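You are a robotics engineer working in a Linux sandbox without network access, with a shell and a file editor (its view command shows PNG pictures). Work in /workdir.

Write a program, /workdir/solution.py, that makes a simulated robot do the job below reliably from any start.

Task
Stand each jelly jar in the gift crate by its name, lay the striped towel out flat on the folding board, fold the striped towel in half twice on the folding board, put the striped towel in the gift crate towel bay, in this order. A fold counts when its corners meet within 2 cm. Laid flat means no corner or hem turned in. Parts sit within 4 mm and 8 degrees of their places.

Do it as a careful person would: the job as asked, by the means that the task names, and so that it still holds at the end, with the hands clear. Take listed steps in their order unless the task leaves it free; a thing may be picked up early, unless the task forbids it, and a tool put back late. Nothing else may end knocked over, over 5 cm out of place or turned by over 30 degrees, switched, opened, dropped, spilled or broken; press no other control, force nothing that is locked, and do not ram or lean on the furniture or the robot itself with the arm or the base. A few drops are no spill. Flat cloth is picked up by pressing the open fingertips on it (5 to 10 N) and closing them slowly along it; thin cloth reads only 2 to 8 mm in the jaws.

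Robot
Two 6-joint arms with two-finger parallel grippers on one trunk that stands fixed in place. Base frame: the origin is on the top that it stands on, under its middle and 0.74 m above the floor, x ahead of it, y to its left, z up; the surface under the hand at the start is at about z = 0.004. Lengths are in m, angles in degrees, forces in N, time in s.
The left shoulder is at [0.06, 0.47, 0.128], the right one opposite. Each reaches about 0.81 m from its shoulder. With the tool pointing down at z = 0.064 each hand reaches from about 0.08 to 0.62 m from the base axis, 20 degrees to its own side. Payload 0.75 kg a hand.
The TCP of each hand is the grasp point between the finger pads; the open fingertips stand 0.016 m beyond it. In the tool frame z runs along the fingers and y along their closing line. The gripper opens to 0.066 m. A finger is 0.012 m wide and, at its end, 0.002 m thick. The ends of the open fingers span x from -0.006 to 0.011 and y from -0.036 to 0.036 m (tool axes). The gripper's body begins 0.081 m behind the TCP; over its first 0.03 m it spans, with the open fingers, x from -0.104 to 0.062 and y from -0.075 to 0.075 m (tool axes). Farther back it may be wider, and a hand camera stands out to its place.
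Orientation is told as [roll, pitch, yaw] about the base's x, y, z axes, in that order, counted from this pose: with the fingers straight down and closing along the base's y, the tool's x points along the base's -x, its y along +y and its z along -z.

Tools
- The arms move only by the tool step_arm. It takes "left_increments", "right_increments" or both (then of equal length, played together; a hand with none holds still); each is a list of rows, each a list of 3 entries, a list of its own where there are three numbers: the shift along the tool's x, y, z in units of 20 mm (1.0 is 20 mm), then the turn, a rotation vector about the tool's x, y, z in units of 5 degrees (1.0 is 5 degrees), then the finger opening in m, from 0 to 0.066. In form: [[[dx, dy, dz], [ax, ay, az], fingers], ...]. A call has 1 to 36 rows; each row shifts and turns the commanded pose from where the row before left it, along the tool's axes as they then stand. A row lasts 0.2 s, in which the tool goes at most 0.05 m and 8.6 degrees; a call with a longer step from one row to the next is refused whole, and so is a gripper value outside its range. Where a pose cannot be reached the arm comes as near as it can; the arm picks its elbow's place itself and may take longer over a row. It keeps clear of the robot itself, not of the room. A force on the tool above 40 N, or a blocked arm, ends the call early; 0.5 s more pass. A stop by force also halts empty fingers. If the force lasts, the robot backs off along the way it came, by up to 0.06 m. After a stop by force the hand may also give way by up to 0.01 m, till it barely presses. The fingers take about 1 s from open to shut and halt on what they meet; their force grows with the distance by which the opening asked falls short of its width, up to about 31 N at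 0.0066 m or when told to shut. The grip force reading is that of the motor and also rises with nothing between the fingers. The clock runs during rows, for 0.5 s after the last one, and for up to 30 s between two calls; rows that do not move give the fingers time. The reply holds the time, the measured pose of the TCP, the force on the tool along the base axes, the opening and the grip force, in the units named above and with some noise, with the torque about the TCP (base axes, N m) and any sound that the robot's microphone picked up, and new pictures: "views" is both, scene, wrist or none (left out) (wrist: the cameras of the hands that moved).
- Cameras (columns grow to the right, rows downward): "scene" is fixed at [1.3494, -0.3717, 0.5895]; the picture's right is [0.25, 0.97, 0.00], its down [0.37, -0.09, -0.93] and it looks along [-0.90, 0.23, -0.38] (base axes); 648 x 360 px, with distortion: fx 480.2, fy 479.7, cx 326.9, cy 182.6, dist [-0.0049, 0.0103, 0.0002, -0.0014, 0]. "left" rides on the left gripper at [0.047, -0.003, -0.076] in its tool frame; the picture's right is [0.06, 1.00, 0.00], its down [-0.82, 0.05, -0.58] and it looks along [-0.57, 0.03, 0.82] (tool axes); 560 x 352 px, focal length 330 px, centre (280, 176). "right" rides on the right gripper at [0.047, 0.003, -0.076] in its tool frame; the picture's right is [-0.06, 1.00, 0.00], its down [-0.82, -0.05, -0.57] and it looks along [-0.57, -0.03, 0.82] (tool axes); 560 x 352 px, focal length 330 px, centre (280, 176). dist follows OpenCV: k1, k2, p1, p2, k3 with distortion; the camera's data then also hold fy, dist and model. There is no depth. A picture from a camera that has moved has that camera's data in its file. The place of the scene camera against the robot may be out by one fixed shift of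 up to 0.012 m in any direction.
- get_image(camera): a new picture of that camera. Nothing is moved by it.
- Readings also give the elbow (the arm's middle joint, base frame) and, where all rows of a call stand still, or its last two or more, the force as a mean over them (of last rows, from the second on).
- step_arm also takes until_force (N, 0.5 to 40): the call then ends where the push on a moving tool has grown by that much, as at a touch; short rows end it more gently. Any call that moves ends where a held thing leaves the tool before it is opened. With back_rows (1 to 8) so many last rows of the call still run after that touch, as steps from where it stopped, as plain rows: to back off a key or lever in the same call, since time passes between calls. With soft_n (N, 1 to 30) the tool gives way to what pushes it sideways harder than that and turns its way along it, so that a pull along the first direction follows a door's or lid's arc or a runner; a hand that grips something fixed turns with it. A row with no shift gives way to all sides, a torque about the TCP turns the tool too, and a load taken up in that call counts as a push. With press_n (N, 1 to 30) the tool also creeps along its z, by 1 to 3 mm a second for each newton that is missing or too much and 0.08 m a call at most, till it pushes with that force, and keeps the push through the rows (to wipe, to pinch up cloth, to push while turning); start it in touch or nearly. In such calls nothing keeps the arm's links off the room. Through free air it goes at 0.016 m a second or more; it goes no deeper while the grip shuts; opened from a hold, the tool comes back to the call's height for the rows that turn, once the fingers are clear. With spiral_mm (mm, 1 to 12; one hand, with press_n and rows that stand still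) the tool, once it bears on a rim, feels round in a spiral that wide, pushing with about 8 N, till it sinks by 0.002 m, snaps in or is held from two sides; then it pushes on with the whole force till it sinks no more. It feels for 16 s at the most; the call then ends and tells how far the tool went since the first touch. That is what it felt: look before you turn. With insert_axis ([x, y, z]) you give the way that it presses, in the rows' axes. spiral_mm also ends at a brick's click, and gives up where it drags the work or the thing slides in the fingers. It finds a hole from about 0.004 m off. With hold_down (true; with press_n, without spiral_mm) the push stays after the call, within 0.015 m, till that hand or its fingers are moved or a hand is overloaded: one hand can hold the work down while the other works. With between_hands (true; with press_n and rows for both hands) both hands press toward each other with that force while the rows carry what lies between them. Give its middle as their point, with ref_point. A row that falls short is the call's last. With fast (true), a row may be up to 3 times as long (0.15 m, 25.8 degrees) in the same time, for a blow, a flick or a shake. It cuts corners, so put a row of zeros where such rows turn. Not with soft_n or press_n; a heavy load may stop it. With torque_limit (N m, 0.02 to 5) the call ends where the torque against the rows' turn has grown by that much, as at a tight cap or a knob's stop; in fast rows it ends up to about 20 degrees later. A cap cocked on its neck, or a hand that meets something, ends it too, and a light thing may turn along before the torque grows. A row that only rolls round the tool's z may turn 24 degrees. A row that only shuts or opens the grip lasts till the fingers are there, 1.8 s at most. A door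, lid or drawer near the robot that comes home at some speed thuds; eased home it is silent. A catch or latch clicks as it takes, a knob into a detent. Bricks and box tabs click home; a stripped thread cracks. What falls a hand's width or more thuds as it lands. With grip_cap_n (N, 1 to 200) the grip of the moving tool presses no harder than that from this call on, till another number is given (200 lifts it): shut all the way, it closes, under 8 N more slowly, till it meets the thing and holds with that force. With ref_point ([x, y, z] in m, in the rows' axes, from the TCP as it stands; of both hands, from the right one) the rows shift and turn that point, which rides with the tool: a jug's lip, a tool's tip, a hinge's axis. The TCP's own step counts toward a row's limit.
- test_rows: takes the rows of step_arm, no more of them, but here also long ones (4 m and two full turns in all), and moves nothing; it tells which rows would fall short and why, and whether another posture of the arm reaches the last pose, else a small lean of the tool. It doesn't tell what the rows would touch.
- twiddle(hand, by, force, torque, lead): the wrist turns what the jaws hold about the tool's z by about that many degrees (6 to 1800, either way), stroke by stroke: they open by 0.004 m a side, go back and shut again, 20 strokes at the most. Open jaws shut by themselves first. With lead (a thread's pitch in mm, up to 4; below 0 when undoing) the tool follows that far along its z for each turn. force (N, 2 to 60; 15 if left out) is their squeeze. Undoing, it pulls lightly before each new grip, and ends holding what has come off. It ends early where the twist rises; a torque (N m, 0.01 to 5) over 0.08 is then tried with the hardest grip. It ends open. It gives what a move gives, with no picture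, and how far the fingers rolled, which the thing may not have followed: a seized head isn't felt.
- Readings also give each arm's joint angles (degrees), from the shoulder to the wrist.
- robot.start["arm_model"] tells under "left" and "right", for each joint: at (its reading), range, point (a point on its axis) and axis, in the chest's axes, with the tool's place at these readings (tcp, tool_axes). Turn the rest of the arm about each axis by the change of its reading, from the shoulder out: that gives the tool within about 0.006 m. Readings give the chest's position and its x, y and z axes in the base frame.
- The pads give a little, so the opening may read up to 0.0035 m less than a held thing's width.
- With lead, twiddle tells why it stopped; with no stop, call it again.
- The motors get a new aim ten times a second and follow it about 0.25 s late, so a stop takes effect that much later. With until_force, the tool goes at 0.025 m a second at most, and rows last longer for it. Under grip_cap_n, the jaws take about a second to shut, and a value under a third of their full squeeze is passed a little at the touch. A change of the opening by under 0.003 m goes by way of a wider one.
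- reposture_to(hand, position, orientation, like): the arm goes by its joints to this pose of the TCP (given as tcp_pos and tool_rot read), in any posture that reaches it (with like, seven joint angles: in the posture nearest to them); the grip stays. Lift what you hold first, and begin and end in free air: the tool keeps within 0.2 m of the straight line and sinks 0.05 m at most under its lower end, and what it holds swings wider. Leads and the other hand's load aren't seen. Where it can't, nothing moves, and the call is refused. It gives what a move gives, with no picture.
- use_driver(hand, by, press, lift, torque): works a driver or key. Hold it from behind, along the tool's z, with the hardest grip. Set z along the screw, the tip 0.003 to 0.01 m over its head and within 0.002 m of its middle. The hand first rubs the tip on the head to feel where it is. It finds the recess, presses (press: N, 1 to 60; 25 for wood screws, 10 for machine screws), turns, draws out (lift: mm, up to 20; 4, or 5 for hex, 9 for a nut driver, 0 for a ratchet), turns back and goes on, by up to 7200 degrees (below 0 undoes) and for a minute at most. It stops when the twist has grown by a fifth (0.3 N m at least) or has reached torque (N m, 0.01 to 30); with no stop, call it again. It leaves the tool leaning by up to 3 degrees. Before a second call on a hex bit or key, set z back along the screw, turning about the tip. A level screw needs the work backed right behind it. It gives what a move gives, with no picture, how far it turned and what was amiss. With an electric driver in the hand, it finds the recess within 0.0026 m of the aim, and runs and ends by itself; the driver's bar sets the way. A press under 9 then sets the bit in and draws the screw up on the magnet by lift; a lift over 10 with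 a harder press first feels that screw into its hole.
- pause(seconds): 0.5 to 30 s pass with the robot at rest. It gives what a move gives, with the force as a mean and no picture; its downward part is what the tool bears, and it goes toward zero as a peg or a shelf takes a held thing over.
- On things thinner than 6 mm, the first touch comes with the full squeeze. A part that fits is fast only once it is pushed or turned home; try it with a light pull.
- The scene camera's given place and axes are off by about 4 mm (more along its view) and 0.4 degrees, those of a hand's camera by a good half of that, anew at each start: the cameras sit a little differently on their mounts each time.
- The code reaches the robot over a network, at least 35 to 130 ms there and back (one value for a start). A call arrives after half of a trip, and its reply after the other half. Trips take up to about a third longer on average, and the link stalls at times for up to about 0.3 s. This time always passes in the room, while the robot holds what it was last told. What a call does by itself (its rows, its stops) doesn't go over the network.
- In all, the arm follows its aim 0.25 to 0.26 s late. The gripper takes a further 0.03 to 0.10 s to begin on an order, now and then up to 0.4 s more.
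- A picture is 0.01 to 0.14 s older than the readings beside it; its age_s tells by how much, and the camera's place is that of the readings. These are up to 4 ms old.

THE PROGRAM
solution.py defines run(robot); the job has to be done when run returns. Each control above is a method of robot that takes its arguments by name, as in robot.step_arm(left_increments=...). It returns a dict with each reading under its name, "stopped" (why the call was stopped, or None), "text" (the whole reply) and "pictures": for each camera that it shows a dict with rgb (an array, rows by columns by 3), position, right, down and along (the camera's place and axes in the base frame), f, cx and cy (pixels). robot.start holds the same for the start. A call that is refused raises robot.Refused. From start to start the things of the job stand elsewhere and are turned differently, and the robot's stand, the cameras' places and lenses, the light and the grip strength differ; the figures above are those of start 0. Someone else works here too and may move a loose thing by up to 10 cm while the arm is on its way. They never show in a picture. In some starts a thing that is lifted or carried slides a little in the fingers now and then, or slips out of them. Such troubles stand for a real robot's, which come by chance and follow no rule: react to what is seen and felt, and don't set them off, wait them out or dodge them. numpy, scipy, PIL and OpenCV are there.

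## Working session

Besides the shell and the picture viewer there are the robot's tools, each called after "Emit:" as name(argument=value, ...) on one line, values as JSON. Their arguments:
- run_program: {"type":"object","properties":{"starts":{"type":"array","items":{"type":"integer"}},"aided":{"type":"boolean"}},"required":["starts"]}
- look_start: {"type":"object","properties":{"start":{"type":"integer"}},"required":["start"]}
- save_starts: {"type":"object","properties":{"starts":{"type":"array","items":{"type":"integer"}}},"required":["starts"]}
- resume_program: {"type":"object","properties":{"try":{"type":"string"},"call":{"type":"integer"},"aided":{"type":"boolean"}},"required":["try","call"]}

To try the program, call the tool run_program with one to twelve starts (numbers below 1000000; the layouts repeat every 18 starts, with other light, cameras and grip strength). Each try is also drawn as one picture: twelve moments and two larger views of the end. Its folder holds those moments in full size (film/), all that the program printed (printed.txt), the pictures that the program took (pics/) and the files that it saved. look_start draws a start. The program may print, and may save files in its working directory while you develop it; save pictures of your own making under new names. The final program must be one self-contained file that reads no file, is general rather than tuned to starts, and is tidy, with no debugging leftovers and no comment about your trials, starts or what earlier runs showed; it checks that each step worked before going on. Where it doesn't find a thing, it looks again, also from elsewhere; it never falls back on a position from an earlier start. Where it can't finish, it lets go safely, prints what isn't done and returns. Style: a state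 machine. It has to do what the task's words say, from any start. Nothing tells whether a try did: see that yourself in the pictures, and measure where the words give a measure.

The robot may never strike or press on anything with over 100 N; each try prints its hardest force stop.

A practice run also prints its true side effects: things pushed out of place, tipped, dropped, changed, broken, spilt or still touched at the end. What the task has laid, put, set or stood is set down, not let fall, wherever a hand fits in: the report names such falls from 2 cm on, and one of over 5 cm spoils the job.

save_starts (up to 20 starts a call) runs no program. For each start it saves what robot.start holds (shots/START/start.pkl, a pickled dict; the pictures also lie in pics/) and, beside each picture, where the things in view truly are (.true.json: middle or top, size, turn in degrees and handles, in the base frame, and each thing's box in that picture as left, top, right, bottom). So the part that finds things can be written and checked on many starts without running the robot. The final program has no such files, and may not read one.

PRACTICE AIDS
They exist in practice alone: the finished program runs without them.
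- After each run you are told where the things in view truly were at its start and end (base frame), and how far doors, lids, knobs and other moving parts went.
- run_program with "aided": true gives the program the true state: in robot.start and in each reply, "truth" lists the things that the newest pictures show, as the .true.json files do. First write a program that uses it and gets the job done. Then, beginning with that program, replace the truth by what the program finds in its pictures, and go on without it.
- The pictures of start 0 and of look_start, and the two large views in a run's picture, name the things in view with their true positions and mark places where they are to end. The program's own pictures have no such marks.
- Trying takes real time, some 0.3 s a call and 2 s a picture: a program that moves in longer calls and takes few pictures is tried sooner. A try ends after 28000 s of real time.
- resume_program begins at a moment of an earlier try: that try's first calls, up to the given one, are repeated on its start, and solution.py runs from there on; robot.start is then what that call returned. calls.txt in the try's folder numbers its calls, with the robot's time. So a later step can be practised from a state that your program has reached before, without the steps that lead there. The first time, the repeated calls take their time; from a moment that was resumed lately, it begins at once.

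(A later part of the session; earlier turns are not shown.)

```bash
cd /workdir/dev; cat parts/60_spread.py; cat lab.py common.py debug.py e10.py
```

```text
# ---------------------------------------------------------------- spreading the towel

def edge_grip(way):
    """How to grip a corner so as to gather the start of its edge that leads about this way."""
    def grip(tip):
        edges = [toward(heading(tip.long_edge) + angle) for angle in (0, 90, 180, 270)]
        along = max(edges, key=lambda edge: edge @ way)
        return corner_grip(tip, along if tip.flaw < 35 and along @ way > 0.85 else way)
    return grip


class Rectangle:
    """The rectangle, square to the stripes, round a towel that lies open or folded."""

    def __init__(self, outline):
        yaw = wrap(outline.stripes(outline.points.mean(axis=0), 0.3)[0] - 90, 180)
        low, high = np.percentile(Frame(np.zeros(2), yaw).local(outline.points), [0.2, 99.8], axis=0)
        self.frame, self.size = Frame(Frame(np.zeros(2), yaw).place((low + high) / 2), yaw), high - low
        self.corners = self.frame.corners(self.size / 2)        # from near right round to near left
        self.across, self.along = toward(yaw), toward(yaw + 90)
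        tips = outline.tips()
        self.tips = [min(tips, key=lambda tip: length(tip.at - corner)) for corner in self.corners]
        self.gaps = np.array([length(tip.at - corner) for tip, corner in zip(self.tips, self.corners)])
        points, true_edge = outline.border()
        self.border = self.frame.local(points)
        self.dents = (self.size / 2 - abs(self.border)).min(axis=1)
        self.share, self.whole = outline.area / TOWEL.prod(), true_edge.mean() > 0.97

    def is_flat(self):
        """Whether it is the whole towel, with no corner or hem turned in."""
        return (self.whole and self.share > 0.955 and max(self.gaps.max(), self.dents.max()) < 0.012
                and (abs(self.size - TOWEL) < 0.01).all())

    def worse_side(self):
        """1 if the far long edge is the more turned in, -1 if the near one."""
        return np.sign(self.border[self.dents.argmax(), 0])

    def margin(self, frame, half):
        """How far it stays inside another rectangle."""
        return (half - abs(frame.local(self.corners))).min()


class Spreader:
    """Gets the towel from a heap to flat, one handling at a time.

    However the towel hangs, its lowest point is a corner, and hung from that one it is the opposite corner.
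    Held by those two and laid down it makes a triangle, which shows a third one. Held by a long edge it
    hangs, and lies, flat.
    """

    DIAGONAL = length(TOWEL)
    TIP_GRIP = 0.045        # of each edge, gathered by a pinch across a corner

    def __init__(self, cloth):
        self.cloth, self.rig, self.board = cloth, cloth.rig, cloth.board
        self.tried = []     # places of the tips that gave no hold
        self.draws = 0      # since it was last laid down
        self.relays = 0     # since it was last hung up
        self.place = Frame(self.board.place([0.0, 0.008]), self.board.yaw)

    def hang(self, tip):
        """Lift the towel by this tip with the right hand. Returns how far it hangs down, or None."""
        cloth, right = self.cloth, self.rig.right
        if not cloth.take({right: (tip, tip_grip)}):
            self.tried.append(tip.at)
            return None
        self.tried, self.relays, inward = [], 0, heading(tip.inward)
        easy = min((90, -90), key=lambda way: abs(wrap(way - inward)))
        if not cloth.carry({right: [(*right.goal.at[:2], 0.12, inward), (0.3, -0.4, 0.33, inward), (0.29, -0.42, 0.455, easy)]}):
            cloth.put_down([right])
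            return None
        self.rig.go(right, Goal(), rest=3)
        return np.clip(Hanging(self.rig.look(), [right.pose.at]).length, 0.26, 0.39)

    def hand_over(self, hang):
        """Brush the hanging towel over the board so that its lowest tip trails, and take that with the left hand."""
        cloth, (left, right) = self.cloth, self.rig.arms
        x, y = 0.23, min(self.board.centre[1] + 0.19, 0.03)
        run = 0.27 + 0.65 * (hang - 0.25)
        path = [(0.0, max(hang + 0.03, 0.4)), (0.0, hang + 0.02), (0.12, hang - 0.035), (0.25, hang - 0.15), (run, 0.08)]
        if cloth.carry({right: [(x, y - gone, z, 90) for gone, z in path]}):
            self.rig.go(right, Goal(None, tool_axes(yaw_and_lean(right.goal.axes)[0], 25, 90)))
            expected = np.array([x, y - 0.07])
            for _ in range(2):
                tips = cloth.overview(expected, left, 0.28, (-90,), -10).tips()
                tips = [tip for tip in tips if length(tip.at - expected) < 0.13 and tip.inward[1] < -0.3
                        and tip.at[1] > y - run + 0.17 and cloth.pinch_pose(left, tip_grip(tip))]
                if tips and cloth.take({left: (max(tips, key=lambda tip: tip.at[1] - tip.flaw / 4000), tip_grip)}):
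                    return cloth.holds(right)
        return False

    def lay(self, holds, sense, depth, end):
        """Lay what hangs `depth` below both hands toward +x (1) or -x (-1), till the hands are at x = `end`.

        `holds` gives each hand's y and the heading of its ridge.
        """
        start = 0.145 if sense > 0 else min(end + depth + 0.08, 0.48)
        here = np.mean([arm.goal.at[0] for arm in holds])
        rise = [(here, max(0.12, self.rig.left.goal.at[2])), ((here + start) / 2, depth + 0.05), (start, depth + 0.04)]
        descent = [(start + 0.04 * (end - start), depth + 0.02), (start + 0.3 * (end - start), depth - 0.025),
                   (end - sense * 0.025, 0.035), (end, 0.013)]
        for path in (rise, descent):
            held = self.cloth.carry({arm: [(x, y, z, ridge) for x, z in path] for arm, (y, ridge) in holds.items()})
            if not held:
                return False
            self.rig.settle(list(holds), 0.003, 1)
            self.rig.look()  # DBG
        return True

    def open_diagonal(self):
        """Lay the towel as a triangle, trade the right corner for the long edge's other end, and lay it flat."""
        cloth, (left, right) = self.cloth, self.rig.arms
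        end, span = self.board.centre[1] + 0.165, self.DIAGONAL - 0.08
        if not cloth.carry({left: [(0.28, end, z, -90) for z in (0.14, 0.28)],
                            right: [(0.28, end - 0.21, z, 90) for z in (0.14, 0.28)]}):
            return False
        cloth.carry({right: [(0.28, end - 0.25, 0.28, 90)]}, 0.1)
        taut = self.rig.go(right, cloth.held(right, np.array([0.28, end - span, 0.28]), 90), until_force=12)
        holds = {left: (end, -90), right: (right.goal.at[1] + (0.015 if taut else 0), 90)}
        dbg('STRETCH', taut, end - holds[right][0], left.width, right.width)  # DBG
        # The flap whose long edge leads from the left hand has to come to lie on top.
        sense = -1 if Hanging(self.rig.look(), [left.pose.at, right.pose.at]).stripes > 0 else 1
        x = 0.19 if sense < 0 else 0.41
        if not self.lay(holds, sense, 0.21, x) or end - holds[right][0] < span - 0.06:
            return False
        cloth.release([right])
        expected = np.array([x - sense * 0.19, end - 0.25])
        for _ in range(2):
            tips = cloth.overview(np.array([0.3, end - 0.24]), distance=0.4).tips()
            tips = [tip for tip in tips if length(tip.at - expected) < 0.1]
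            apex = min(tips, key=lambda tip: tip.flaw + 500 * length(tip.at - expected), default=None)
            dbg('APEX', sense, expected, apex)  # DBG
            if apex is None:
                break
            if cloth.take({right: (apex, edge_grip(toward(heading(left.goal.at[:2] - apex.at) - 90 * sense)))}):
                return self.lay_flat(-sense, by_tip=True)
        return False

    def lay_flat(self, sense, by_tip=False):
        """Lay the towel by the long edge that the hands hold, somewhat beyond its place.

        Sliding it back from there draws out the hem, which tends to come down turned under.
        """
        cloth, (left, right) = self.cloth, self.rig.arms
        x, y = self.place.centre
        holds = {arm: (y + arm.side * (TOWEL[1] / 2 - 0.018), -90 * arm.side) for arm in (left, right)}
        if by_tip:
            holds[left] = (y + TOWEL[1] / 2 - self.TIP_GRIP, -90 - 35 * sense)
        depth = TOWEL[0] - (self.TIP_GRIP if by_tip else cloth.GATHERED)
        if not self.lay(holds, sense, depth, max(x + sense * (depth - TOWEL[0] / 2 + 0.085), 0.135)):
            return False
        cloth.release([left, right])
        self.draws = 0
        return True

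    def draw(self, box, side, beyond):
        """Draw the open towel by the corners of one long edge, and them apart, to so far beyond its place."""
        left, right = self.rig.arms
        tips = dict(zip((right, left), (box.tips[1], box.tips[2]) if side > 0 else (box.tips[0], box.tips[3])))
        spots = {arm: box.frame.local(tip.at) - [side * 0.018, arm.side * 0.02] for arm, tip in tips.items()}
        end = side * (box.size[0] / 2 + beyond - 0.012)
        targets = {arm: self.place.place([end, spot[1] + arm.side * 0.012]) for arm, spot in spots.items()}
        nearest = np.array([0.125, -np.inf])     # to the pole
        self.draws += 1
        return self.cloth.drag({arm: box.frame.place(spot) for arm, spot in spots.items()},
                               {arm: np.maximum(target, nearest) for arm, target in targets.items()})

    def smooth(self, box):
        """Take a turned-in edge out past the board's rim, which combs it open as the towel is drawn back."""
        astray = self.place.local(box.frame.centre)[0]
        if abs(astray) > 0.02 if box.is_flat() else box.worse_side() * astray > 0.035:
            return self.draw(box, -np.sign(astray), 0.0)
        return self.draw(box, box.worse_side(), 0.065)

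    def doubt(self, tip):
        return tip.flaw + 60 * sum(length(tip.at - at) < 0.03 for at in self.tried)

    def open_edge(self, tips):
        """The best pair of corners that show a whole long edge across the board, with the sense to lay it in."""
        left, right = self.rig.arms
        choices = []
        for a in tips:
            for b in tips:
                along = unit(a.at - b.at)
                across = toward(heading(along) - 90) * np.sign(a.inward @ toward(heading(along) - 90))
                fits = (0.28 < length(a.at - b.at) < 0.38 and along[1] > 0.6 and b.inward @ across > 0.2
                        and a.long_edge @ along < -0.8 and b.long_edge @ along > 0.8)
                wanted = {left: (a, edge_grip(across)), right: (b, edge_grip(across))}
                if fits and all(self.cloth.pinch_pose(arm, grip(tip)) for arm, (tip, grip) in wanted.items()):
                    choices.append((self.doubt(a) + self.doubt(b), wanted, -int(np.sign(across[0]))))
        return min((choice for choice in choices if choice[0] < 110), key=lambda choice: choice[0], default=[None] * 3)[1:]

    def handle(self, outline):
        """Do the most useful thing to the towel as it lies. Returns its rectangle if it is flat on the board already."""
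        cloth, (left, right) = self.cloth, self.rig.arms
        tips, share = outline.tips(), outline.area / TOWEL.prod()
        dbg('HANDLE', round(share, 2), [(t.at, round(t.flaw)) for t in tips])  # DBG
        if share > 0.72:
            box = Rectangle(outline)
            dbg('OPEN', box.frame, box.size, np.round(box.gaps, 3), 'dent %.3f' % box.dents.max(), box.worse_side(), box.whole, pairs(self.rig))  # DBG
            astray = length(box.corners - self.place.corners(box.size / 2)).max()
            if box.is_flat() and astray < 0.03 and box.margin(self.board, BOARD_HALF) > 0.002:
                self.draws = self.relays = 0
                return box
            nearly = share > 0.82 and box.gaps.max() < 0.04 and self.draws < 3
            if (nearly or box.is_flat() and self.draws < 6) and abs(box.frame.yaw) < 25 and self.smooth(box):
                return None
        wanted, sense = self.open_edge(tips if share > 0.62 and self.relays < 2 else [])
        if wanted:
            self.relays += 1
            if not cloth.take(wanted):
                self.tried += [tip.at for tip, _ in wanted.values()]
            elif not self.lay_flat(sense):
                cloth.put_down([left, right])
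            return None
        tips = [tip for tip in tips if cloth.pinch_pose(right, tip_grip(tip))]
        if not tips:
            raise Trouble("no corner of the towel is in reach")
        middle = outline.points.mean(axis=0)
        hang = self.hang(min(tips, key=lambda tip: self.doubt(tip) - 500 * length(tip.at - middle)))
        dbg('HANG', hang)  # DBG
        if hang and not (self.hand_over(hang) and self.open_diagonal()):
            cloth.put_down([left, right])
        return None
exec(open('/workdir/dev/common.py').read())
def pop():
    q=open('/workdir/dev/queue.txt').read().split('\n'); open('/workdir/dev/queue.txt','w').write('\n'.join(q[1:])); return q[0]
def mm(a): return (np.asarray(a)*1e3).round().astype(int).tolist()
class Lab:
    def __init__(s,robot,name):
        s.rig=Rig(robot); s.board=restore(s.rig,name); s.L,s.R=s.rig.arms; s.cloth=Cloth(s.rig,s.board); s.F=Folder(s.cloth); s.C=None; s.eye=None
    def see(s,tag,cam=0):
        s.rig.look(s.eye if cam==0 else cam); C=true_corners(s.rig); t=s.rig.robot.truth['striped towel']
        line='%s t%.0f %s | top %.0f open %.2f spread %.0f w %s'%(tag,s.rig.robot.t,' '.join(str(mm(c)).replace(' ','') for c in C),1e3*t['top_z'],t['lies_open'],1e3*max(length(a-b) for a in C for b in C),[round(a.width*1e3,1) for a in s.rig.arms if a.width<0.02])
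        dbg('SEE',line); print(line); s.C=C; return C
def lab(name):
    def run(robot):
        cmd=pop(); print(cmd); dbg(cmd); s=Lab(robot,name if isinstance(name,str) else name()); t=_time.time()
        eval(cmd,globals(),dict(s=s)); print('real %.0f'%(_time.time()-t), _time.strftime('%H:%M:%S'))
    return harness(run)
def strip(s):
    C=s.C; a,b=(C[0]+C[1])[:2]/2,(C[2]+C[3])[:2]/2
    if a[1]<b[1]: a,b=b,a
    u=unit(a-b); n=toward(heading(u)-90); n=n*np.sign(n@(np.array(s.rig.robot.truth['striped towel']['centre'][:2])-(a+b)/2))
    return a,b,u,n
def wedge(tip,way,lean,opening,hand):
    "pose whose lower fingertip is at tip, pointing toward way"
    up=at_height(np.cos(np.radians(lean))*toward(way),np.sin(np.radians(lean)))
    return Goal(tip+opening/2*up,tool_axes(way+90*hand,lean,way),opening)
def outer(a,way):
    p=a.pose; y=p.axes[:,1]*np.sign(p.axes[:2,1]@toward(way)); return p.at-a.width/2*y
def plough(s,edges,lean,push,more,opening=0.066,force=2,end_lean=None):
    "edges: arm -> (point on the hem, way, hand)"
    rig=s.rig; base={a:BOARD_TOP for a in edges}; end_lean=lean if end_lean is None else end_lean
    W=lambda a,d,z=0,l=lean,o=opening:wedge(at_height(edges[a][0]+d*toward(edges[a][1]),base[a]+z),edges[a][1],l,o,edges[a][2])
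    rig.move({a:[W(a,-0.012,0.06)] for a in edges})
    rig.close_in({a:[W(a,-0.012,z) for z in(0.025,0.012,0.004)] for a in edges},0.15)
    rig.move({a:[Goal()] for a in edges},least_rows=4,press_n=force)
    info=lambda tag:[dbg(tag,'d %.1f z %.1f'%(1e3*(outer(a,edges[a][1])[:2]-edges[a][0])@toward(edges[a][1]),1e3*outer(a,edges[a][1])[2]),a.force,a.width) for a in edges]
    info('TOUCH')
    for a in edges: base[a]=outer(a,edges[a][1])[2]
    stop=rig.move({a:[W(a,push)] for a in edges},speed=0.03,press_n=force); info('PUSHED')
    for a in edges: base[a]=outer(a,edges[a][1])[2]; s.see(' pushed '+str(stop)[:20],a)
    rig.move({a:[W(a,push+more,0,end_lean,0.0)] for a in edges},least_rows=8,rest=2,press_n=force); info('SHUT')
    return base
def trials(s,L):
    rig,R=s.rig,s.R; s.see('start')
    for k in L:
        a,b,u,n=strip(s); way=heading(u); out=min(s.C[2][:2]@u,s.C[3][:2]@u)-b@u
        hem=b+0.045*n+0.7*out*u; print(k)
        plough(s,{R:(hem,way,-1)},*k); at=R.pose.at; axes=R.goal.axes
        rig.go(R,Goal(at+0.07*UP+at_height(0.02*u,0)),speed=0.1); s.see(' lifted',R)
        rig.go(R,Goal(at+0.008*UP),speed=0.1)
        g=wedge(at+0.006*UP-at_height(0.045*u,0),way,k[0],0.05,-1); rig.go(R,g,least_rows=6); rig.go(R,Goal(g.at+0.05*UP-at_height(0.02*u,0)),speed=0.1); s.see(' released',R)
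import os
START=int(os.getcwd().split('start')[-1].split('_')[0]) if 'start' in os.getcwd() else -1
def survey(rig):
    scene=rig.look(); board=find_board(scene); views=[scene]
    L,R=rig.left,rig.right
    rig.park(L,R)
    for arm,plan in((L,[(-105,0,.35,.1),(-75,15,.35,0),(-60,0,.42,.1)]),(R,[(-15,-25,.35,0),(90,15,.35,-.05),(150,-35,.35,-.05)])):
        for yaw,lean,dist,dy in plan:
            rig.travel(arm,arm.viewpoint(at_height(board.place([0,dy]),BOARD_TOP),yaw,lean,dist)); views.append(rig.look(arm))
        if arm is L: rig.park(arm)
        arm.fingers=finger_mask(views[-3:])
    board,n=calibrate(rig,views,board)
    dbg('board',board,n)
    return board
def true_corners(rig):
    return np.array(rig.robot.truth['striped towel']['own_corners'])
def restore(rig,name):
    import glob,re
    r,s=name.split('_'); d=glob.glob('/workdir/runs/%03d_*start%s'%(int(r),s))[0]
    if os.path.exists(d+'/state.pkl'): st=_pickle.load(open(d+'/state.pkl','rb'))
    else:
        D=_pickle.load(open(d+'/dump.pkl','rb')); V=D['views']
        class W: pass
        def w(v): x=W(); x.rgb=cv2.imdecode(v['png'],1); return x
        m=re.search(r'board Frame\(centre=array\(\[(.*),(.*)\]\), yaw=np.float64\((.*?)\)',open(d+'/dbg.txt').read())
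        st=dict(errors=V[-1]['errors'],fingers={n:finger_mask([w(v) for v in V if v['cam']==n][:3]) for n in('left','right')},board=([float(m[1]),float(m[2])],float(m[3])))
    for a in rig.arms:
        a.errors=st['errors'][a.name]; a.fingers=st['fingers'][a.name]; a.goal=a.pose; a.opening=SHUT if a.width<0.02 else a.width
    _pickle.dump(st,open('state.pkl','wb'))
    return Frame(np.array(st['board'][0]),st['board'][1])
def pairs(rig):
    t=rig.robot.truth.get('striped towel')
    if not t: return ''
    C=true_corners(rig); d=lambda a,b:'%d-%d %s'%(a,b,((C[a]-C[b])*1e3).round().astype(int).tolist())
    return ' '.join(d(a,b) for a,b in((0,1),(3,2),(0,3),(1,2)))+' spread %.0f open %.2f top %.0f c0 %s'%(1e3*max(length(a-b) for a in C for b in C),t['lies_open'],1e3*t['top_z'],C[0].tolist())
def st(a): p=a.pose; return 'tilt %.2f z %.1f Fz %.1f Tx %.2f xy %s w %.1f'%(np.degrees(np.arcsin(p.axes[2,1])),p.at[2]*1e3,a.force[2],a.twist,p.at[:2].round(4),a.width*1e3)
def TRUE(rig,f):
    t=rig.robot.truth.get(f+' jelly jar'); return t and (t['centre'],t['tilt'],t['foot_top_z'])
import pickle as _pickle, time as _time, traceback as _tb, sys as _sys
np.set_printoptions(precision=4,suppress=True,linewidth=200)
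_F=open('dbg.txt','w')
def dbg(*a):
    _F.write(' '.join(str(x) for x in a)+'\n'); _F.flush()
class Spy:
    def __init__(s,robot):
        s._r=robot; s.start=robot.start; s.Refused=robot.Refused; s.n=0; s.t=0; s.truth={}; s.log=[]; s.views=[]; s._take(robot.start)
    def _take(s,r):
        for t in r.get('truth',[]) or []: s.truth[t['name']]=t
        s.t=r.get('time',s.t)
    def __getattr__(s,name):
        f=getattr(s._r,name)
        def g(**kw):
            r=f(**kw); s.n+=1; s._take(r); s.last=r
            fr=_sys._getframe(1); names=[]
            while fr and len(names)<3:
                if fr.f_code.co_name not in('move','go','look','<dictcomp>','<genexpr>','_look'): names.append(fr.f_code.co_name)
                fr=fr.f_back
            s.where='<'.join(names)
            if name=='get_image':
                t=s.truth.get('striped towel',{}) if r.get('truth') else {}
                dbg('#%d t%.0f PIC%d'%(s.n,s.t,len(s.views)),kw['camera'],s.where,t.get('own_corners',''),t.get('lies_open',''),t.get('top_z',''))
            else:
                hs=[h for h in('left','right') if h+'_increments' in kw or kw.get('hand')==h]
                dbg('#%d t%.0f'%(s.n,s.t),s.where,{k:v for k,v in kw.items() if 'incr' not in k and k!='views'} or '',*['%s%d %s %s F%s w%s'%(h[0].upper(),len(kw.get(h+'_increments',[])),r[h+'_tcp_pos'],r[h+'_tool_rot'],r[h+'_ft_force'],r[h+'_grip_width']) for h in hs],r['stopped'] or '',*[l for l in r['text'].split('\n') if not l.startswith(('time','left_','right_','chest','left joints','right joints')) and l!=r['stopped']])
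            s.log.append({k:v for k,v in r.items() if k not in('pictures','text')})
            return r
        return g
_look0=Rig.look
def _look(self,arm=None,*a,**k):
    v=_look0(self,arm,*a,**k); r=self.robot
    r.views.append(dict(n=r.n,t=r.t,where=r.where,cam=arm.name if arm else 'scene',png=cv2.imencode('.png',v.rgb)[1],view={k:(tuple(x) if k=='told' else x) for k,x in v.__dict__.items() if k not in('rgb','arm') and not k.startswith('_')},
        truth={t['name']:t for t in r.last.get('truth',[]) or []},poses={x.name:(*x.pose,x.width) for x in self.arms},errors={x.name:x.errors for x in self.arms}))
    return v
Rig.look=_look
def harness(fn):
    def run(robot):
        s=Spy(robot); t0=_time.time()
        try: fn(s)
        except Exception as e:
            dbg(_tb.format_exc()); print('EXC',repr(e))
        finally:
            dbg('real time',round(_time.time()-t0))
            _pickle.dump(dict(views=s.views,log=s.log,start={k:v for k,v in robot.start.items() if k!='pictures'}),open('dump.pkl','wb'))
    return run
def draw(o,name,pts=(),tips=True):
    im=np.uint8(o.rgb[...,::-1]).copy()
    cs,_=cv2.findContours(np.uint8(o.mask),cv2.RETR_EXTERNAL,cv2.CHAIN_APPROX_NONE); cv2.drawContours(im,cs,-1,(0,255,0),1)
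    px=lambda p:tuple(int(round(x)) for x in o.grid.index(p)[::-1])
    for t in (o.tips() if tips else []):
        cv2.line(im,px(t.at),px(t.at+0.025*t.inward),(0,0,255),2); cv2.line(im,px(t.at),px(t.at+0.03*t.long_edge),(0,255,255),2); cv2.putText(im,'%d'%t.flaw,px(t.at-0.02*t.inward),0,0.6,(255,0,255),2)
    for p in pts: cv2.circle(im,px(np.asarray(p)),5,(0,255,255),2)
    cv2.imwrite('o_%s.png'%name,im)
exec(open('/workdir/dev/common.py').read())
LIMIT=640
def stop(job,state):
    t=job.rig.robot.t
    if state=='jars' and not hasattr(job,'k'):
        k=job.k=START//18+START%18; F=job.folder
        F.SENSE,F.LEAN=((1,0),(-1,30))[k%2]; F.INSET=(0.028,0.052)[k//2%2]; F.PRESS=(None,4)[k%3==0]
        dbg('VARIANT',F.SENSE,F.INSET,F.PRESS)
    if state!=getattr(job,'last',None): print('%s@%d'%(state,t),end=' '); job.last=state
    return state in('spread','take_out') and t>LIMIT
Job.stop=stop
run=harness(run)
```

```bash
cd /workdir/dev; cat parts/30_board.py parts/33_crate.py; sed -n 1,250p parts/36_jars.py
```

```text
# ---------------------------------------------------------------- the board, and calibration on it

def find_board(view):
    """Rough place of the board: the brown rectangle with table around it. None if it is not seen."""
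    grid = Grid((0.25, 0.0), (0.45, 0.8), 0.005)
    above = view.from_above(grid, BOARD_TOP)
    brown = is_board(above).astype(np.float32)
    patch = Grid((0, 0), 0.3, grid.cell).points()
    best = (0.45, None)
    for yaw in range(-45, 46, 3):
        beyond = (abs(Frame(np.zeros(2), yaw).local(patch)) - BOARD_HALF).max(axis=-1)
        inside, rim = beyond < 0, (beyond > 0) & (beyond < 0.03)
        score = cv2.filter2D(brown, -1, np.float32(inside / inside.sum() - 0.5 * rim / rim.sum()),
                             borderType=cv2.BORDER_CONSTANT)
        if score.max() > best[0]:
            best = (score.max(), Frame(grid.place(np.unravel_index(score.argmax(), score.shape)), yaw))
    return best[1]


def board_edge_points(view, board, search):
    """Where brown turns to yellow within `search` pixels of the board's edges.

    Gives the sight of each such point, the edge that it belongs to and that edge's height: an edge
    that faces the camera shows its foot.
    """
    corners = board.corners(BOARD_HALF)
    steps = np.arange(-search - 5, search + 5.1, 0.5)
    pixels, edges, heights = [np.zeros((0, 2))], [], []
    for edge in range(4):
        start, end = corners[edge], corners[(edge + 1) % 4]
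        along = unit(end - start)
        outward = np.array([along[1], -along[0]])
        beyond = (view.at[:2] - start) @ outward
        if view.arm and beyond > 0.55 * view.at[2]:
            continue        # seen this flatly, the edge may be hidden by what stands beside the board
        z = 0.0 if beyond > 0 else BOARD_TOP
        line = start + np.linspace(0.03, 0.97, 40)[:, None] * (end - start)
        here, ahead, outside = (view.project(at_height(line + 0.001 * d, z)) for d in (0, along, outward))
        across = unit(ahead - here)[:, ::-1] * [1, -1]
        across *= np.sign((across * (outside - here)).sum(axis=1))[:, None]
        tracks = here[:, None] + steps[:, None] * across[:, None]
        colours = np.mean([view.colours(tracks + k * unit(ahead - here)[:, None]) for k in (-1, 0, 1)], axis=0)
        brown, yellow = (ndimage.minimum_filter1d(test(colours), 4, axis=1) for test in (is_board, is_table))
        greenness = colours[..., 1] / (colours[..., 0] + 1)
        for i, crossing in enumerate(brown[:, :-16] & yellow[:, 16:]):
            found = np.flatnonzero(crossing)
            if len(found) == 0 or np.ptp(found) > 16:
                continue
            first = int(np.median(found))
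            ramp = greenness[i, first:first + 17]
            share = np.clip((ramp - ramp[:3].mean()) / max(ramp[-3:].mean() - ramp[:3].mean(), 1e-3), 0, 1)
            pixels.append([here[i] + (steps[first] + 0.5 * ((1 - share).sum() - 0.5)) * across[i]])
            edges.append(edge)
            heights.append(z)
    return view.sights(np.concatenate(pixels)), np.array(edges, int), np.array(heights)


def calibrate(rig, views, board):
    """Fit the arms' and cameras' errors and the board's place to the board's edges in the views.

    Returns the board and, for each view, the number of edge points that agree with the fit.
    """
    arm_spread = [1.5, 0.7, 0.7, 3.0, 2.0, 3.0] + [0.25] * 3 + [0.002] * 3
    spread = np.array(2 * arm_spread + [0.5] * 3 + [0.008] * 3 + [0.03, 0.03, 3.0])
    part = {rig.left: slice(0, 12), rig.right: slice(12, 24), None: slice(24, 30)}

    def board_of(x):
        return Frame(board.centre + x[30:32], board.yaw + x[32])

    def misses(x, view, points):
        sights, edges, heights = points
        at, axes = rig.camera(view, x[part[view.arm]])
        corners = board_of(x).corners(BOARD_HALF)
        start, end = (np.column_stack([corners[k % 4], heights]) - at for k in (edges, edges + 1))
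        normal = np.cross(start, end) @ axes
        return view.focal[0] * (normal * sights).sum(axis=1) / length(normal[:, :2])

    x = np.zeros(33)
    for search, tolerance in ((60, 6.0), (20, 2.0), (6, 1.0)):
        found = [board_edge_points(view, board_of(x), search if view.arm else min(search, 15)) for view in views]

        def residuals(scaled):
            pixels = np.concatenate([misses(scaled * spread, *pair) for pair in zip(views, found)]) / tolerance
            return np.concatenate([0.35 * np.sign(pixels) * np.sqrt(np.log1p(pixels ** 2)), scaled])

        x = least_squares(residuals, x / spread, max_nfev=12).x * spread
        for view in views:
            view.at, view.axes = rig.camera(view, x[part[view.arm]])
    for arm in rig.arms:
        goal = arm.as_read(arm.goal)
        arm.errors = x[part[arm]]
        arm.goal = arm.offset_by(goal, arm.inverse(goal), arm.errors[:6])
    rig.scene_errors = x[part[None]]
    return board_of(x), [int((abs(misses(x, *pair)) < 2).sum()) for pair in zip(views, found)]
# ---------------------------------------------------------------- seeing the jars and the crate

JAR_HEIGHT, JAR_RADIUS, LID_RADIUS = 0.064, 0.022, 0.0197       # the lid's coloured disc
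CRATE_HALF = np.array([0.13, 0.148])
CRATE_FLOOR, HOLE_PLATE, HOLE_RADIUS = 0.006, 0.037, 0.0235
HOLES = np.array([[x, 0.1145] for x in (-0.093, -0.031, 0.031, 0.093)])        # in the crate's frame
LABELS = HOLES - [0, 0.0415]
BAY = np.array([0.0, -0.048])
# Each flavour's hue, the spread of that, and the saturation that tells its lid from wood and table.
HUES = {"cherry": (355, 17, 0.5), "peach": (36, 10, 0.54), "grape": (290, 45, 0.35), "mint": (110, 35, 0.4)}

Circle = namedtuple("Circle", "at radius support")


def around(raster, radius):
    """The mean of a raster over a disc round each cell."""
    kernel = disc(round(radius)).astype(np.float32)
    return cv2.filter2D(np.float32(raster), -1, kernel / kernel.sum())


def shifted(raster, cells):
    """The raster as read so many (rows, columns) farther on."""
    return cv2.warpAffine(np.float32(raster), np.array([[1, 0, -cells[1]], [0, 1, -cells[0]]], float), raster.shape[1::-1])


def on_ring(raster, radius):
    """Twelve readings of a raster on a ring round each cell."""
    return np.array([shifted(raster, radius * toward(angle)) for angle in range(0, 360, 30)])


def tint(rgb, flavour):
    """How strongly each cell has this flavour's colour, from 0 to 1."""
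    hue, saturation, brightness = hsv(rgb)
    middle, spread, _ = HUES[flavour]
    return saturation * (abs(wrap(hue - middle)) < spread) * (brightness > 0.15)


def lid_score(above, flavour, cell):
    """Near 1 at the middle of a disc that is evenly of this flavour's colour and has white lettering on it."""
    plain = cv2.morphologyEx(above, cv2.MORPH_OPEN, disc(round(0.004 / cell)))
    inside, outside = on_ring(plain, 0.015 / cell), on_ring(plain, 0.026 / cell)
    own = np.median(inside, axis=0)
    uneven = np.sort(length(inside - own), axis=0)[-2]
    contrast = np.sort(length(outside - own), axis=0)[3]
    lettering = around((above - plain)[..., 2], 0.012 / cell) / np.maximum(255 - own[..., 2], 1)
    return (np.clip(1 + (tint(own, flavour) - HUES[flavour][2]) / 0.15, 0, 1) * np.minimum(lettering / 0.07, 1)
            * contrast / (contrast + 2 * uneven + 5))


def hole_score(above, cell):
    """Near 1 at the middle of a dark disc that has light wood all round it."""
    brightness = around(above.mean(axis=-1), 0.002 / cell) + 1
    wood = np.sort(on_ring(brightness * is_wood(above), 0.028 / cell), axis=0)[3]
    inside = np.sort(on_ring(brightness, 0.018 / cell), axis=0)[-4:].mean(axis=0)
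    return np.clip(1 - inside / (wood + 1), 0, 1) * (wood > 70)


def fit_circle(view, centre, radius, level):
    """The level circle near this one at which `level` of the colours rises most steeply outward."""
    ways = toward(np.arange(0, 360, 4)).T
    circle = np.array([*centre[:2], radius])
    for search in (0.006, 0.003, 0.0015):
        radii = circle[2] + np.arange(-search, search, 0.0001)
        pixels = view.project(at_height(circle[:2] + ways[:, None] * radii[:, None], centre[2]))
        slopes = ndimage.gaussian_filter1d(level(view.colours(pixels)), 3, axis=1, order=1, mode="nearest")
        edge = ways @ circle[:2] + radii[slopes.argmax(axis=1)]
        fit = least_squares(lambda x: np.append(ways @ x[:2] + x[2] - edge, x[2] - radius), circle, loss="cauchy",
                            f_scale=search / 8, x_scale=0.001)
        circle = fit.x
    pixel = length(view.at - centre) / view.focal[0]
    return Circle(np.array([*circle[:2], centre[2]]), circle[2], np.mean(abs(fit.fun) < 0.0003 + 0.5 * pixel))


def find_lid(view, flavour, near, within):
    """This flavour's lid within some distance of a point, at that point's height. None if it is not seen."""
    grid = Grid(near, within + 0.03, 0.002)
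    above = view.from_above(grid, near[2])
    score = lid_score(above, flavour, grid.cell)
    steep = unit(view.at - at_height(grid.points(), near[2]))[..., 2] > 0.55
    score *= steep & (length(grid.points() - near[:2]) < within)
    if score.max() < 0.3:
        return None
    centre = at_height(grid.place(np.unravel_index(score.argmax(), score.shape)), near[2])
    colours = above[length(grid.points() - centre[:2]) < 0.016]
    own = np.median(colours[colours[:, 2] <= np.median(colours[:, 2])], axis=0)
    lid = fit_circle(view, centre, LID_RADIUS, lambda rgb: np.log(40 + length(rgb - own)))
    return lid if lid.support > 0.45 and abs(lid.radius / LID_RADIUS - 1) < 0.2 else None


def find_hole(view, near):
    """The crate's hole within a centimetre or two of this place. None if it is not seen."""
    grid = Grid(near, 0.05, 0.001)
    score = hole_score(view.from_above(grid, HOLE_PLATE), grid.cell) * (length(grid.points() - near[:2]) < 0.02)
    centre = at_height(grid.place(np.unravel_index(score.argmax(), score.shape)), HOLE_PLATE)
    hole = fit_circle(view, centre, HOLE_RADIUS, lambda rgb: np.log(20 + rgb.mean(axis=-1)))
    return hole if hole.support > 0.45 and abs(hole.radius / HOLE_RADIUS - 1) < 0.15 and score.max() > 0.1 else None


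def find_crate(view, near, within):
    """The crate by its row of holes, empty or not, and their labels. Gives how well they fit, and its frame."""
    grid = Grid(near, within + 0.13, 0.0025)
    plate, lids = view.from_above(grid, HOLE_PLATE), view.from_above(grid, CRATE_FLOOR + JAR_HEIGHT)
    slots = np.max([hole_score(plate, grid.cell)] + [lid_score(lids, flavour, grid.cell) for flavour in HUES], axis=0)
    labels = around(np.any([tint(plate, flavour) > 0.35 for flavour in HUES if flavour != "peach"], axis=0), 3)
    best = (0.0, None)
    for yaw in range(0, 360, 2):
        offsets = Frame(np.zeros(2), yaw).place(np.array([HOLES, LABELS]) - HOLES.mean(axis=0)) / grid.cell
        holes = np.mean([np.sqrt(shifted(slots, offset)) for offset in offsets[0]], axis=0)
        total = holes * (1 + sum(shifted(labels, offset) for offset in offsets[1])) / 3
        if total.max() > best[0]:
            middle = grid.place(np.unravel_index(total.argmax(), total.shape))
            best = (total.max(), Frame(Frame(middle, yaw).place(-HOLES.mean(axis=0)), wrap(yaw)))
    return best


def read_labels(view, crate):
    """The number of each flavour's hole, by the colours of the labels."""
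    patch = Grid((0, 0), (0.005, 0.013), 0.001).points()
    colours = [view.colours(view.project(at_height(crate.place(label + patch), HOLE_PLATE))) for label in LABELS]
    fits = [[tint(colour, flavour).mean() for colour in colours] for flavour in HUES]
    return dict(zip(HUES, linear_sum_assignment(fits, maximize=True)[1]))
# ---------------------------------------------------------------- standing the jars in the crate

class Jars:
    """Takes each jar by its lid and stands it in the hole with its name."""

    GRIP_DEPTH = 0.020          # of the fingertips under the top of the lid
    CARRY_HEIGHT = 0.082        # of a jar's foot, clear of the other jars
    OPENING = 0.062
    # Outlines of the open fingers and of the gripper's body, from the fingertips in tool axes.
    FINGERS = np.array([[x, y, -0.01] for x in (-0.008, 0.012) for y in (-0.04, -0.03, 0.03, 0.04)])
    BODY = np.array([[x, y, z] for x in np.linspace(-0.104, 0.062, 9) for y in np.linspace(-0.075, 0.075, 7)
                     for z in (-0.097, -0.127)])

    def __init__(self, rig, board):
        self.rig, self.board = rig, board
        self.crate, self.holes = None, {}       # the crate's frame; flavour -> number of its hole
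        self.to_do = list(HUES)
        self.places = {}                        # flavour -> top of the lid, as last seen
        self.lost = []                          # places where a jar was and is no more
        self.foot, self.stem = None, None       # the held jar's foot from the fingertips, and its axis, in tool axes

    def look_down(self, arm, target, yaws, distance=0.42):
        pose = arm.vantage(at_height(target, 0.05), distance, yaws)
        self.rig.make_way(arm)
        self.rig.travel(arm, pose, OPEN)
        return self.rig.look(arm)

    def note(self, view):
        """Keep the places of the lids that this view shows clearly."""
        middle = at_height(view.on_level(view.middle, JAR_HEIGHT), JAR_HEIGHT)
        for flavour in self.to_do:
            lid = find_lid(view, flavour, middle, 0.3)
            if lid and lid.support > 0.85 and 0.9 < lid.radius / LID_RADIUS < 1.15:
                self.places[flavour] = lid.at

    def survey_crate(self):
        """Find the crate beside the board, read its labels and see which jars stand by theirs."""
        left = self.rig.left
        for spot in ([0.03, 0.44], [0.03, 0.56], [-0.07, 0.44], [0.03, 0.32]):
            target = self.crate.place([0, 0.06]) if self.crate else self.board.place(spot)
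            view = self.look_down(left, target, (0, -30, 30))
            fit, self.crate = find_crate(view, target, 0.13)
            if fit > 0.25:
                self.note(view)
                view = self.look_down(left, self.crate.place([0, 0.1]), (self.crate.yaw,), 0.3)
                fit, self.crate = find_crate(view, self.crate.place([0, 0.1]), 0.03)
            dbg('CRATE', fit, self.crate)  # DBG
            if fit > 0.25:
                self.holes = read_labels(view, self.crate)
                self.to_do = [flavour for flavour in HUES if not self.stands(view, flavour)]
                return
            self.crate = None
        raise Trouble("the crate is nowhere to be seen")

    def stands(self, view, flavour):
        """Whether the view shows this jar standing in its hole."""
        seat = at_height(self.crate.place(HOLES[self.holes[flavour]]), CRATE_FLOOR + JAR_HEIGHT)
        lid = find_lid(view, flavour, seat, 0.02)
        dbg('STANDS', flavour, lid and (lid.at - seat, lid.radius / LID_RADIUS), TRUE(self.rig, flavour))  # DBG
        return bool(lid) and length(lid.at - seat) < 0.012 and abs(lid.radius / LID_RADIUS - 1) < 0.09

    def search(self):
        """Look from one place after another until every jar that is still to do has been seen."""
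        left, right = self.rig.arms
        beside = self.crate.centre[1] + 0.2
        lookouts = [(arm, at, arm.bearing(at) + np.array([0, 30, -30, 60])) for at in self.lost
                    for arm in [left if at[1] > -0.03 else right]]
        lookouts += [(left, (0.12, 0.25), (-90, -45)), (left, (0.1, 0.08), (-90,)), (left, (0.27, beside), (30, 60, 0)),
                     (left, (0.0, 0.22), (-120, -90)), (right, (0.08, -0.1), (90,)), (left, (0.2, 0.12), (-45,)),
                     (left, (0.18, 0.36), (-20, 20)), (left, (0.25, 0.66), (60, 30)), (left, (-0.1, 0.15), (-135, -100)),
                     (right, (-0.03, -0.1), (130, 100)), (right, self.board.centre, (90, 45))]
        self.lost = []
        for arm, target, yaws in lookouts:
            if set(self.to_do) <= set(self.places):
                return
            self.note(self.look_down(arm, target, yaws))

    def clearance(self, arm, pose, flavour):
        """How much room the open hand has in this pose, at its tightest."""
        fingers, body = ((pose.at + points @ pose.axes.T)[:, :2] for points in (self.FINGERS, self.BODY))
        gaps = [length(fingers - at[:2]).min() - JAR_RADIUS for other, at in self.places.items() if other != flavour]
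        if (abs(self.crate.local(pose.at)) > CRATE_HALF).any():
            gaps.append((abs(self.crate.local(fingers)) - CRATE_HALF).max(axis=1).min())
        return min(*gaps, length(body).min() - 0.022, length(body - arm.shoulder[:2]).min() - 0.06)

    def grasps(self, flavour):
        """The ways to take a jar, as (cost, flavour, arm, pose). Cheap: upright, with the left hand, with room to spare."""
        at = self.places[flavour] - self.GRIP_DEPTH * UP
        for arm in self.rig.arms:
            for roll in range(-160, 161, 10):
                for lean in (0, 15, -15, 30, -30, 45):
                    pose = Pose(at, tool_axes(arm.bearing(at) + roll, lean))
                    room = self.clearance(arm, pose, flavour)
                    if room > -0.004 and arm.reaches(pose) and arm.reaches(Pose(at + 0.085 * UP, pose.axes)):
                        direct = arm is self.rig.left and lean == 0
                        cost = abs(roll - 45 * arm.side) / 400 + abs(lean) / 60 - direct + 2 * (room < 0)
                        yield cost - 100 * min(room, 0.012), flavour, arm, pose
                        break

    def see_lid(self, view, flavour, near, within):
        """The top of a lid, as far from the camera as its size tells. None if it is not seen."""
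        lid = find_lid(view, flavour, near, within)
        return lid and view.at + (lid.at - view.at) * LID_RADIUS / lid.radius

    def approach(self, flavour, arm, pose):
        """Close in on the jar under the camera's eye. Tells whether it is still there, with room for the fingers."""
        rig, top = self.rig, self.places.pop(flavour)
        rig.make_way(arm)
        rig.travel(arm, Pose(pose.at - 0.08 * pose.axes[:, 2], pose.axes), self.OPENING)
        rig.settle([arm], 0.003, 1)
        for within in (0.02, 0.008):
            view = rig.look(arm)
            seen = self.see_lid(view, flavour, top, 0.04)
            dbg('LID', flavour, seen, TRUE(rig, flavour))  # DBG
            if seen is None:
                self.lost.append(top)
                return False
            for other in set(self.to_do) - {flavour}:
                lid = find_lid(view, other, top, 0.09)
                if lid and lid.support > 0.85:
                    self.places[other] = lid.at
            self.places[flavour], grasp = seen, Pose(seen - self.GRIP_DEPTH * UP, pose.axes)
            if length(seen - top) > within or self.clearance(arm, grasp, flavour) < -0.006:
                return False
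            top = seen
            rig.go(arm, Goal(grasp.at - 0.032 * pose.axes[:, 2]), speed=0.1)
            rig.settle([arm], 0.002, 1)
        return True

    def pick(self, flavour, arm):
        """Grip the jar under the hand and lift it. Tells whether it is in the hand."""
        rig, top = self.rig, self.places.pop(flavour)
        if not rig.go(arm, Goal(top - self.GRIP_DEPTH * UP), speed=0.04, until_force=14):
            rig.settle([arm], 0.002, 1)
            rig.go(arm, Goal(opening=SHUT), rest=2)
        self.foot, self.stem = (top - JAR_HEIGHT * UP - arm.pose.at) @ arm.pose.axes, UP @ arm.pose.axes
        if self.holds(arm):
            self.carry(arm, at_height(top, self.CARRY_HEIGHT), speed=0.1)
        return self.holds(arm)

    @staticmethod
    def holds(arm):
        return arm.opening == SHUT and abs(arm.width - 2 * JAR_RADIUS) < 0.006

    def holding(self, arm, foot, yaw=None):
        """The pose in which the held jar stands upright with its foot at this place."""
        axes = arm.goal.axes if yaw is None else turn(2, yaw - yaw_and_lean(arm.goal.axes)[0]) @ arm.goal.axes
        axes = spin(np.degrees(np.cross(axes @ self.stem, UP))) @ axes
        return Pose(foot - axes @ self.foot, axes)

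    def carry(self, arm, foot, **options):
        return self.rig.go(arm, self.holding(arm, foot), **options)

    def foot_at(self, arm):
        return arm.pose.at + arm.pose.axes @ self.foot

    def look_at_held(self, arm, flavour):
        """Correct the held jar's place in the hand from a new picture, and return the picture."""
        view = self.rig.look(arm)
        stem = JAR_HEIGHT * arm.pose.axes @ self.stem
        top = self.see_lid(view, flavour, self.foot_at(arm) + stem, 0.02)
        dbg('HELD', flavour, top is not None and top - stem, self.foot_at(arm), TRUE(self.rig, flavour))  # DBG
        if top is not None:
            self.foot = (top - stem - arm.pose.at) @ arm.pose.axes
        return view

    def let_go(self, arm):
        self.rig.go(arm, Goal(opening=self.OPENING - 0.004), rest=1)
        back = arm.goal.at - 0.035 * arm.goal.axes[:, 2]
        self.rig.go(arm, Goal(back), Goal(at_height(back, max(back[2], 0.125))), speed=0.12)

    def bring(self, arm, end, yaw):
        """Carry the held jar in an arc round the shoulder to above a place, turning the hand to this yaw."""
        start, shoulder = self.foot_at(arm)[:2], arm.shoulder[:2]
        first = arm.bearing(start), length(start - shoulder), arm.roll(start, yaw_and_lean(arm.goal.axes)[0])
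        last = arm.bearing(end), length(end[:2] - shoulder), arm.roll(end, yaw)
        self.rig.go(arm, *(self.holding(arm, at_height(shoulder + reach * toward(bearing), self.CARRY_HEIGHT), bearing + roll)
                           for bearing, reach, roll in np.linspace(first, last, 4)[1:]))
        return self.holds(arm)

    def set_aside(self, flavour, arm):
        """Stand the held jar on a free spot between the arms, where the left hand can take it upright."""
        spots = at_height([[0.2, -0.025], [0.265, -0.018]], BOARD_TOP)
        at = max(spots, key=lambda spot: min([0.08] + [length((spot - top)[:2]) for top in self.places.values()]))
        self.carry(arm, at_height(self.foot_at(arm), self.CARRY_HEIGHT), speed=0.1)
        if self.bring(arm, at, arm.bearing(at)):
            self.look_at_held(arm, flavour)
            self.rig.close_in({arm: [self.holding(arm, at + z * UP) for z in (0.03, 0.012)]})
            self.carry(arm, at_height(at, -0.003), speed=0.025, until_force=8)
            self.places[flavour] = at + JAR_HEIGHT * UP

    def set_down(self, arm):
        """Lower the held jar where it is until it touches, and let go."""
        self.carry(arm, at_height(self.foot_at(arm), -0.003), speed=0.025, until_force=8)
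        self.let_go(arm)
        self.lost.append(arm.goal.at)

    def insert(self, flavour):
        """Lower the jar that the left hand holds into its hole. Tells whether it went down to the floor."""
        rig, arm = self.rig, self.rig.left
        place = HOLES[self.holes[flavour]]
        for aside in ([-0.002, -0.08], [-0.012, -0.1]):
            if not self.bring(arm, self.crate.place(place + aside), self.crate.yaw):
                return False
            hole = find_hole(self.look_at_held(arm, flavour), self.crate.place(place))
            dbg('HOLE', hole, self.crate.place(place))  # DBG
            if hole:
                break
        else:
            return False
        for _ in range(3):
            self.carry(arm, at_height(hole.at, self.CARRY_HEIGHT), speed=0.15)
            rig.close_in({arm: [self.holding(arm, hole.at + z * UP) for z in (0.032, 0.024, 0.018)]})
            self.look_at_held(arm, flavour)
            rig.close_in({arm: [self.holding(arm, hole.at + z * UP) for z in (0.012, 0.007)]})
            dbg('ABOVE', self.foot_at(arm) - hole.at)  # DBG
            self.carry(arm, at_height(hole.at, CRATE_FLOOR - 0.002), speed=0.025, until_force=10)
            if CRATE_FLOOR + 0.005 < self.foot_at(arm)[2] < HOLE_PLATE - 0.008:
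                rig.go(arm, Goal(), least_rows=6, press_n=5, insert_axis=(-UP @ arm.aim.axes).tolist())
            self.look_at_held(arm, flavour)
            dbg('DOWN', self.foot_at(arm) - at_height(hole.at, 0))  # DBG
            if not self.holds(arm) or self.foot_at(arm)[2] < CRATE_FLOOR + 0.012:
                return self.holds(arm)
        return False

    def move_one(self):
        """Take the jar that is easiest to take to its hole, or to the board if it can only be taken askew."""
        grasps = [grasp for flavour in self.to_do if flavour in self.places for grasp in self.grasps(flavour)]
        if not grasps:
            raise Trouble("no jar of " + ", ".join(self.to_do) + " is seen standing in reach")
        _, flavour, arm, pose = min(grasps, key=lambda grasp: grasp[0])
        dbg('GRASP', flavour, arm.name, yaw_and_lean(pose.axes), self.places)  # DBG
        if not self.approach(flavour, arm, pose):
            return
        direct = self.pick(flavour, arm) and arm is self.rig.left and pose.axes[2, 2] < -0.99
        inserted = direct and self.insert(flavour)
        if self.holds(arm) and not inserted:
            self.set_aside(flavour, arm)
        self.let_go(arm)
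        if inserted and self.stands(self.rig.look(arm), flavour):
            self.to_do.remove(flavour)
            return
        if flavour not in self.places:
            self.lost.append(arm.goal.at)
        if direct:
            self.survey_crate()
```

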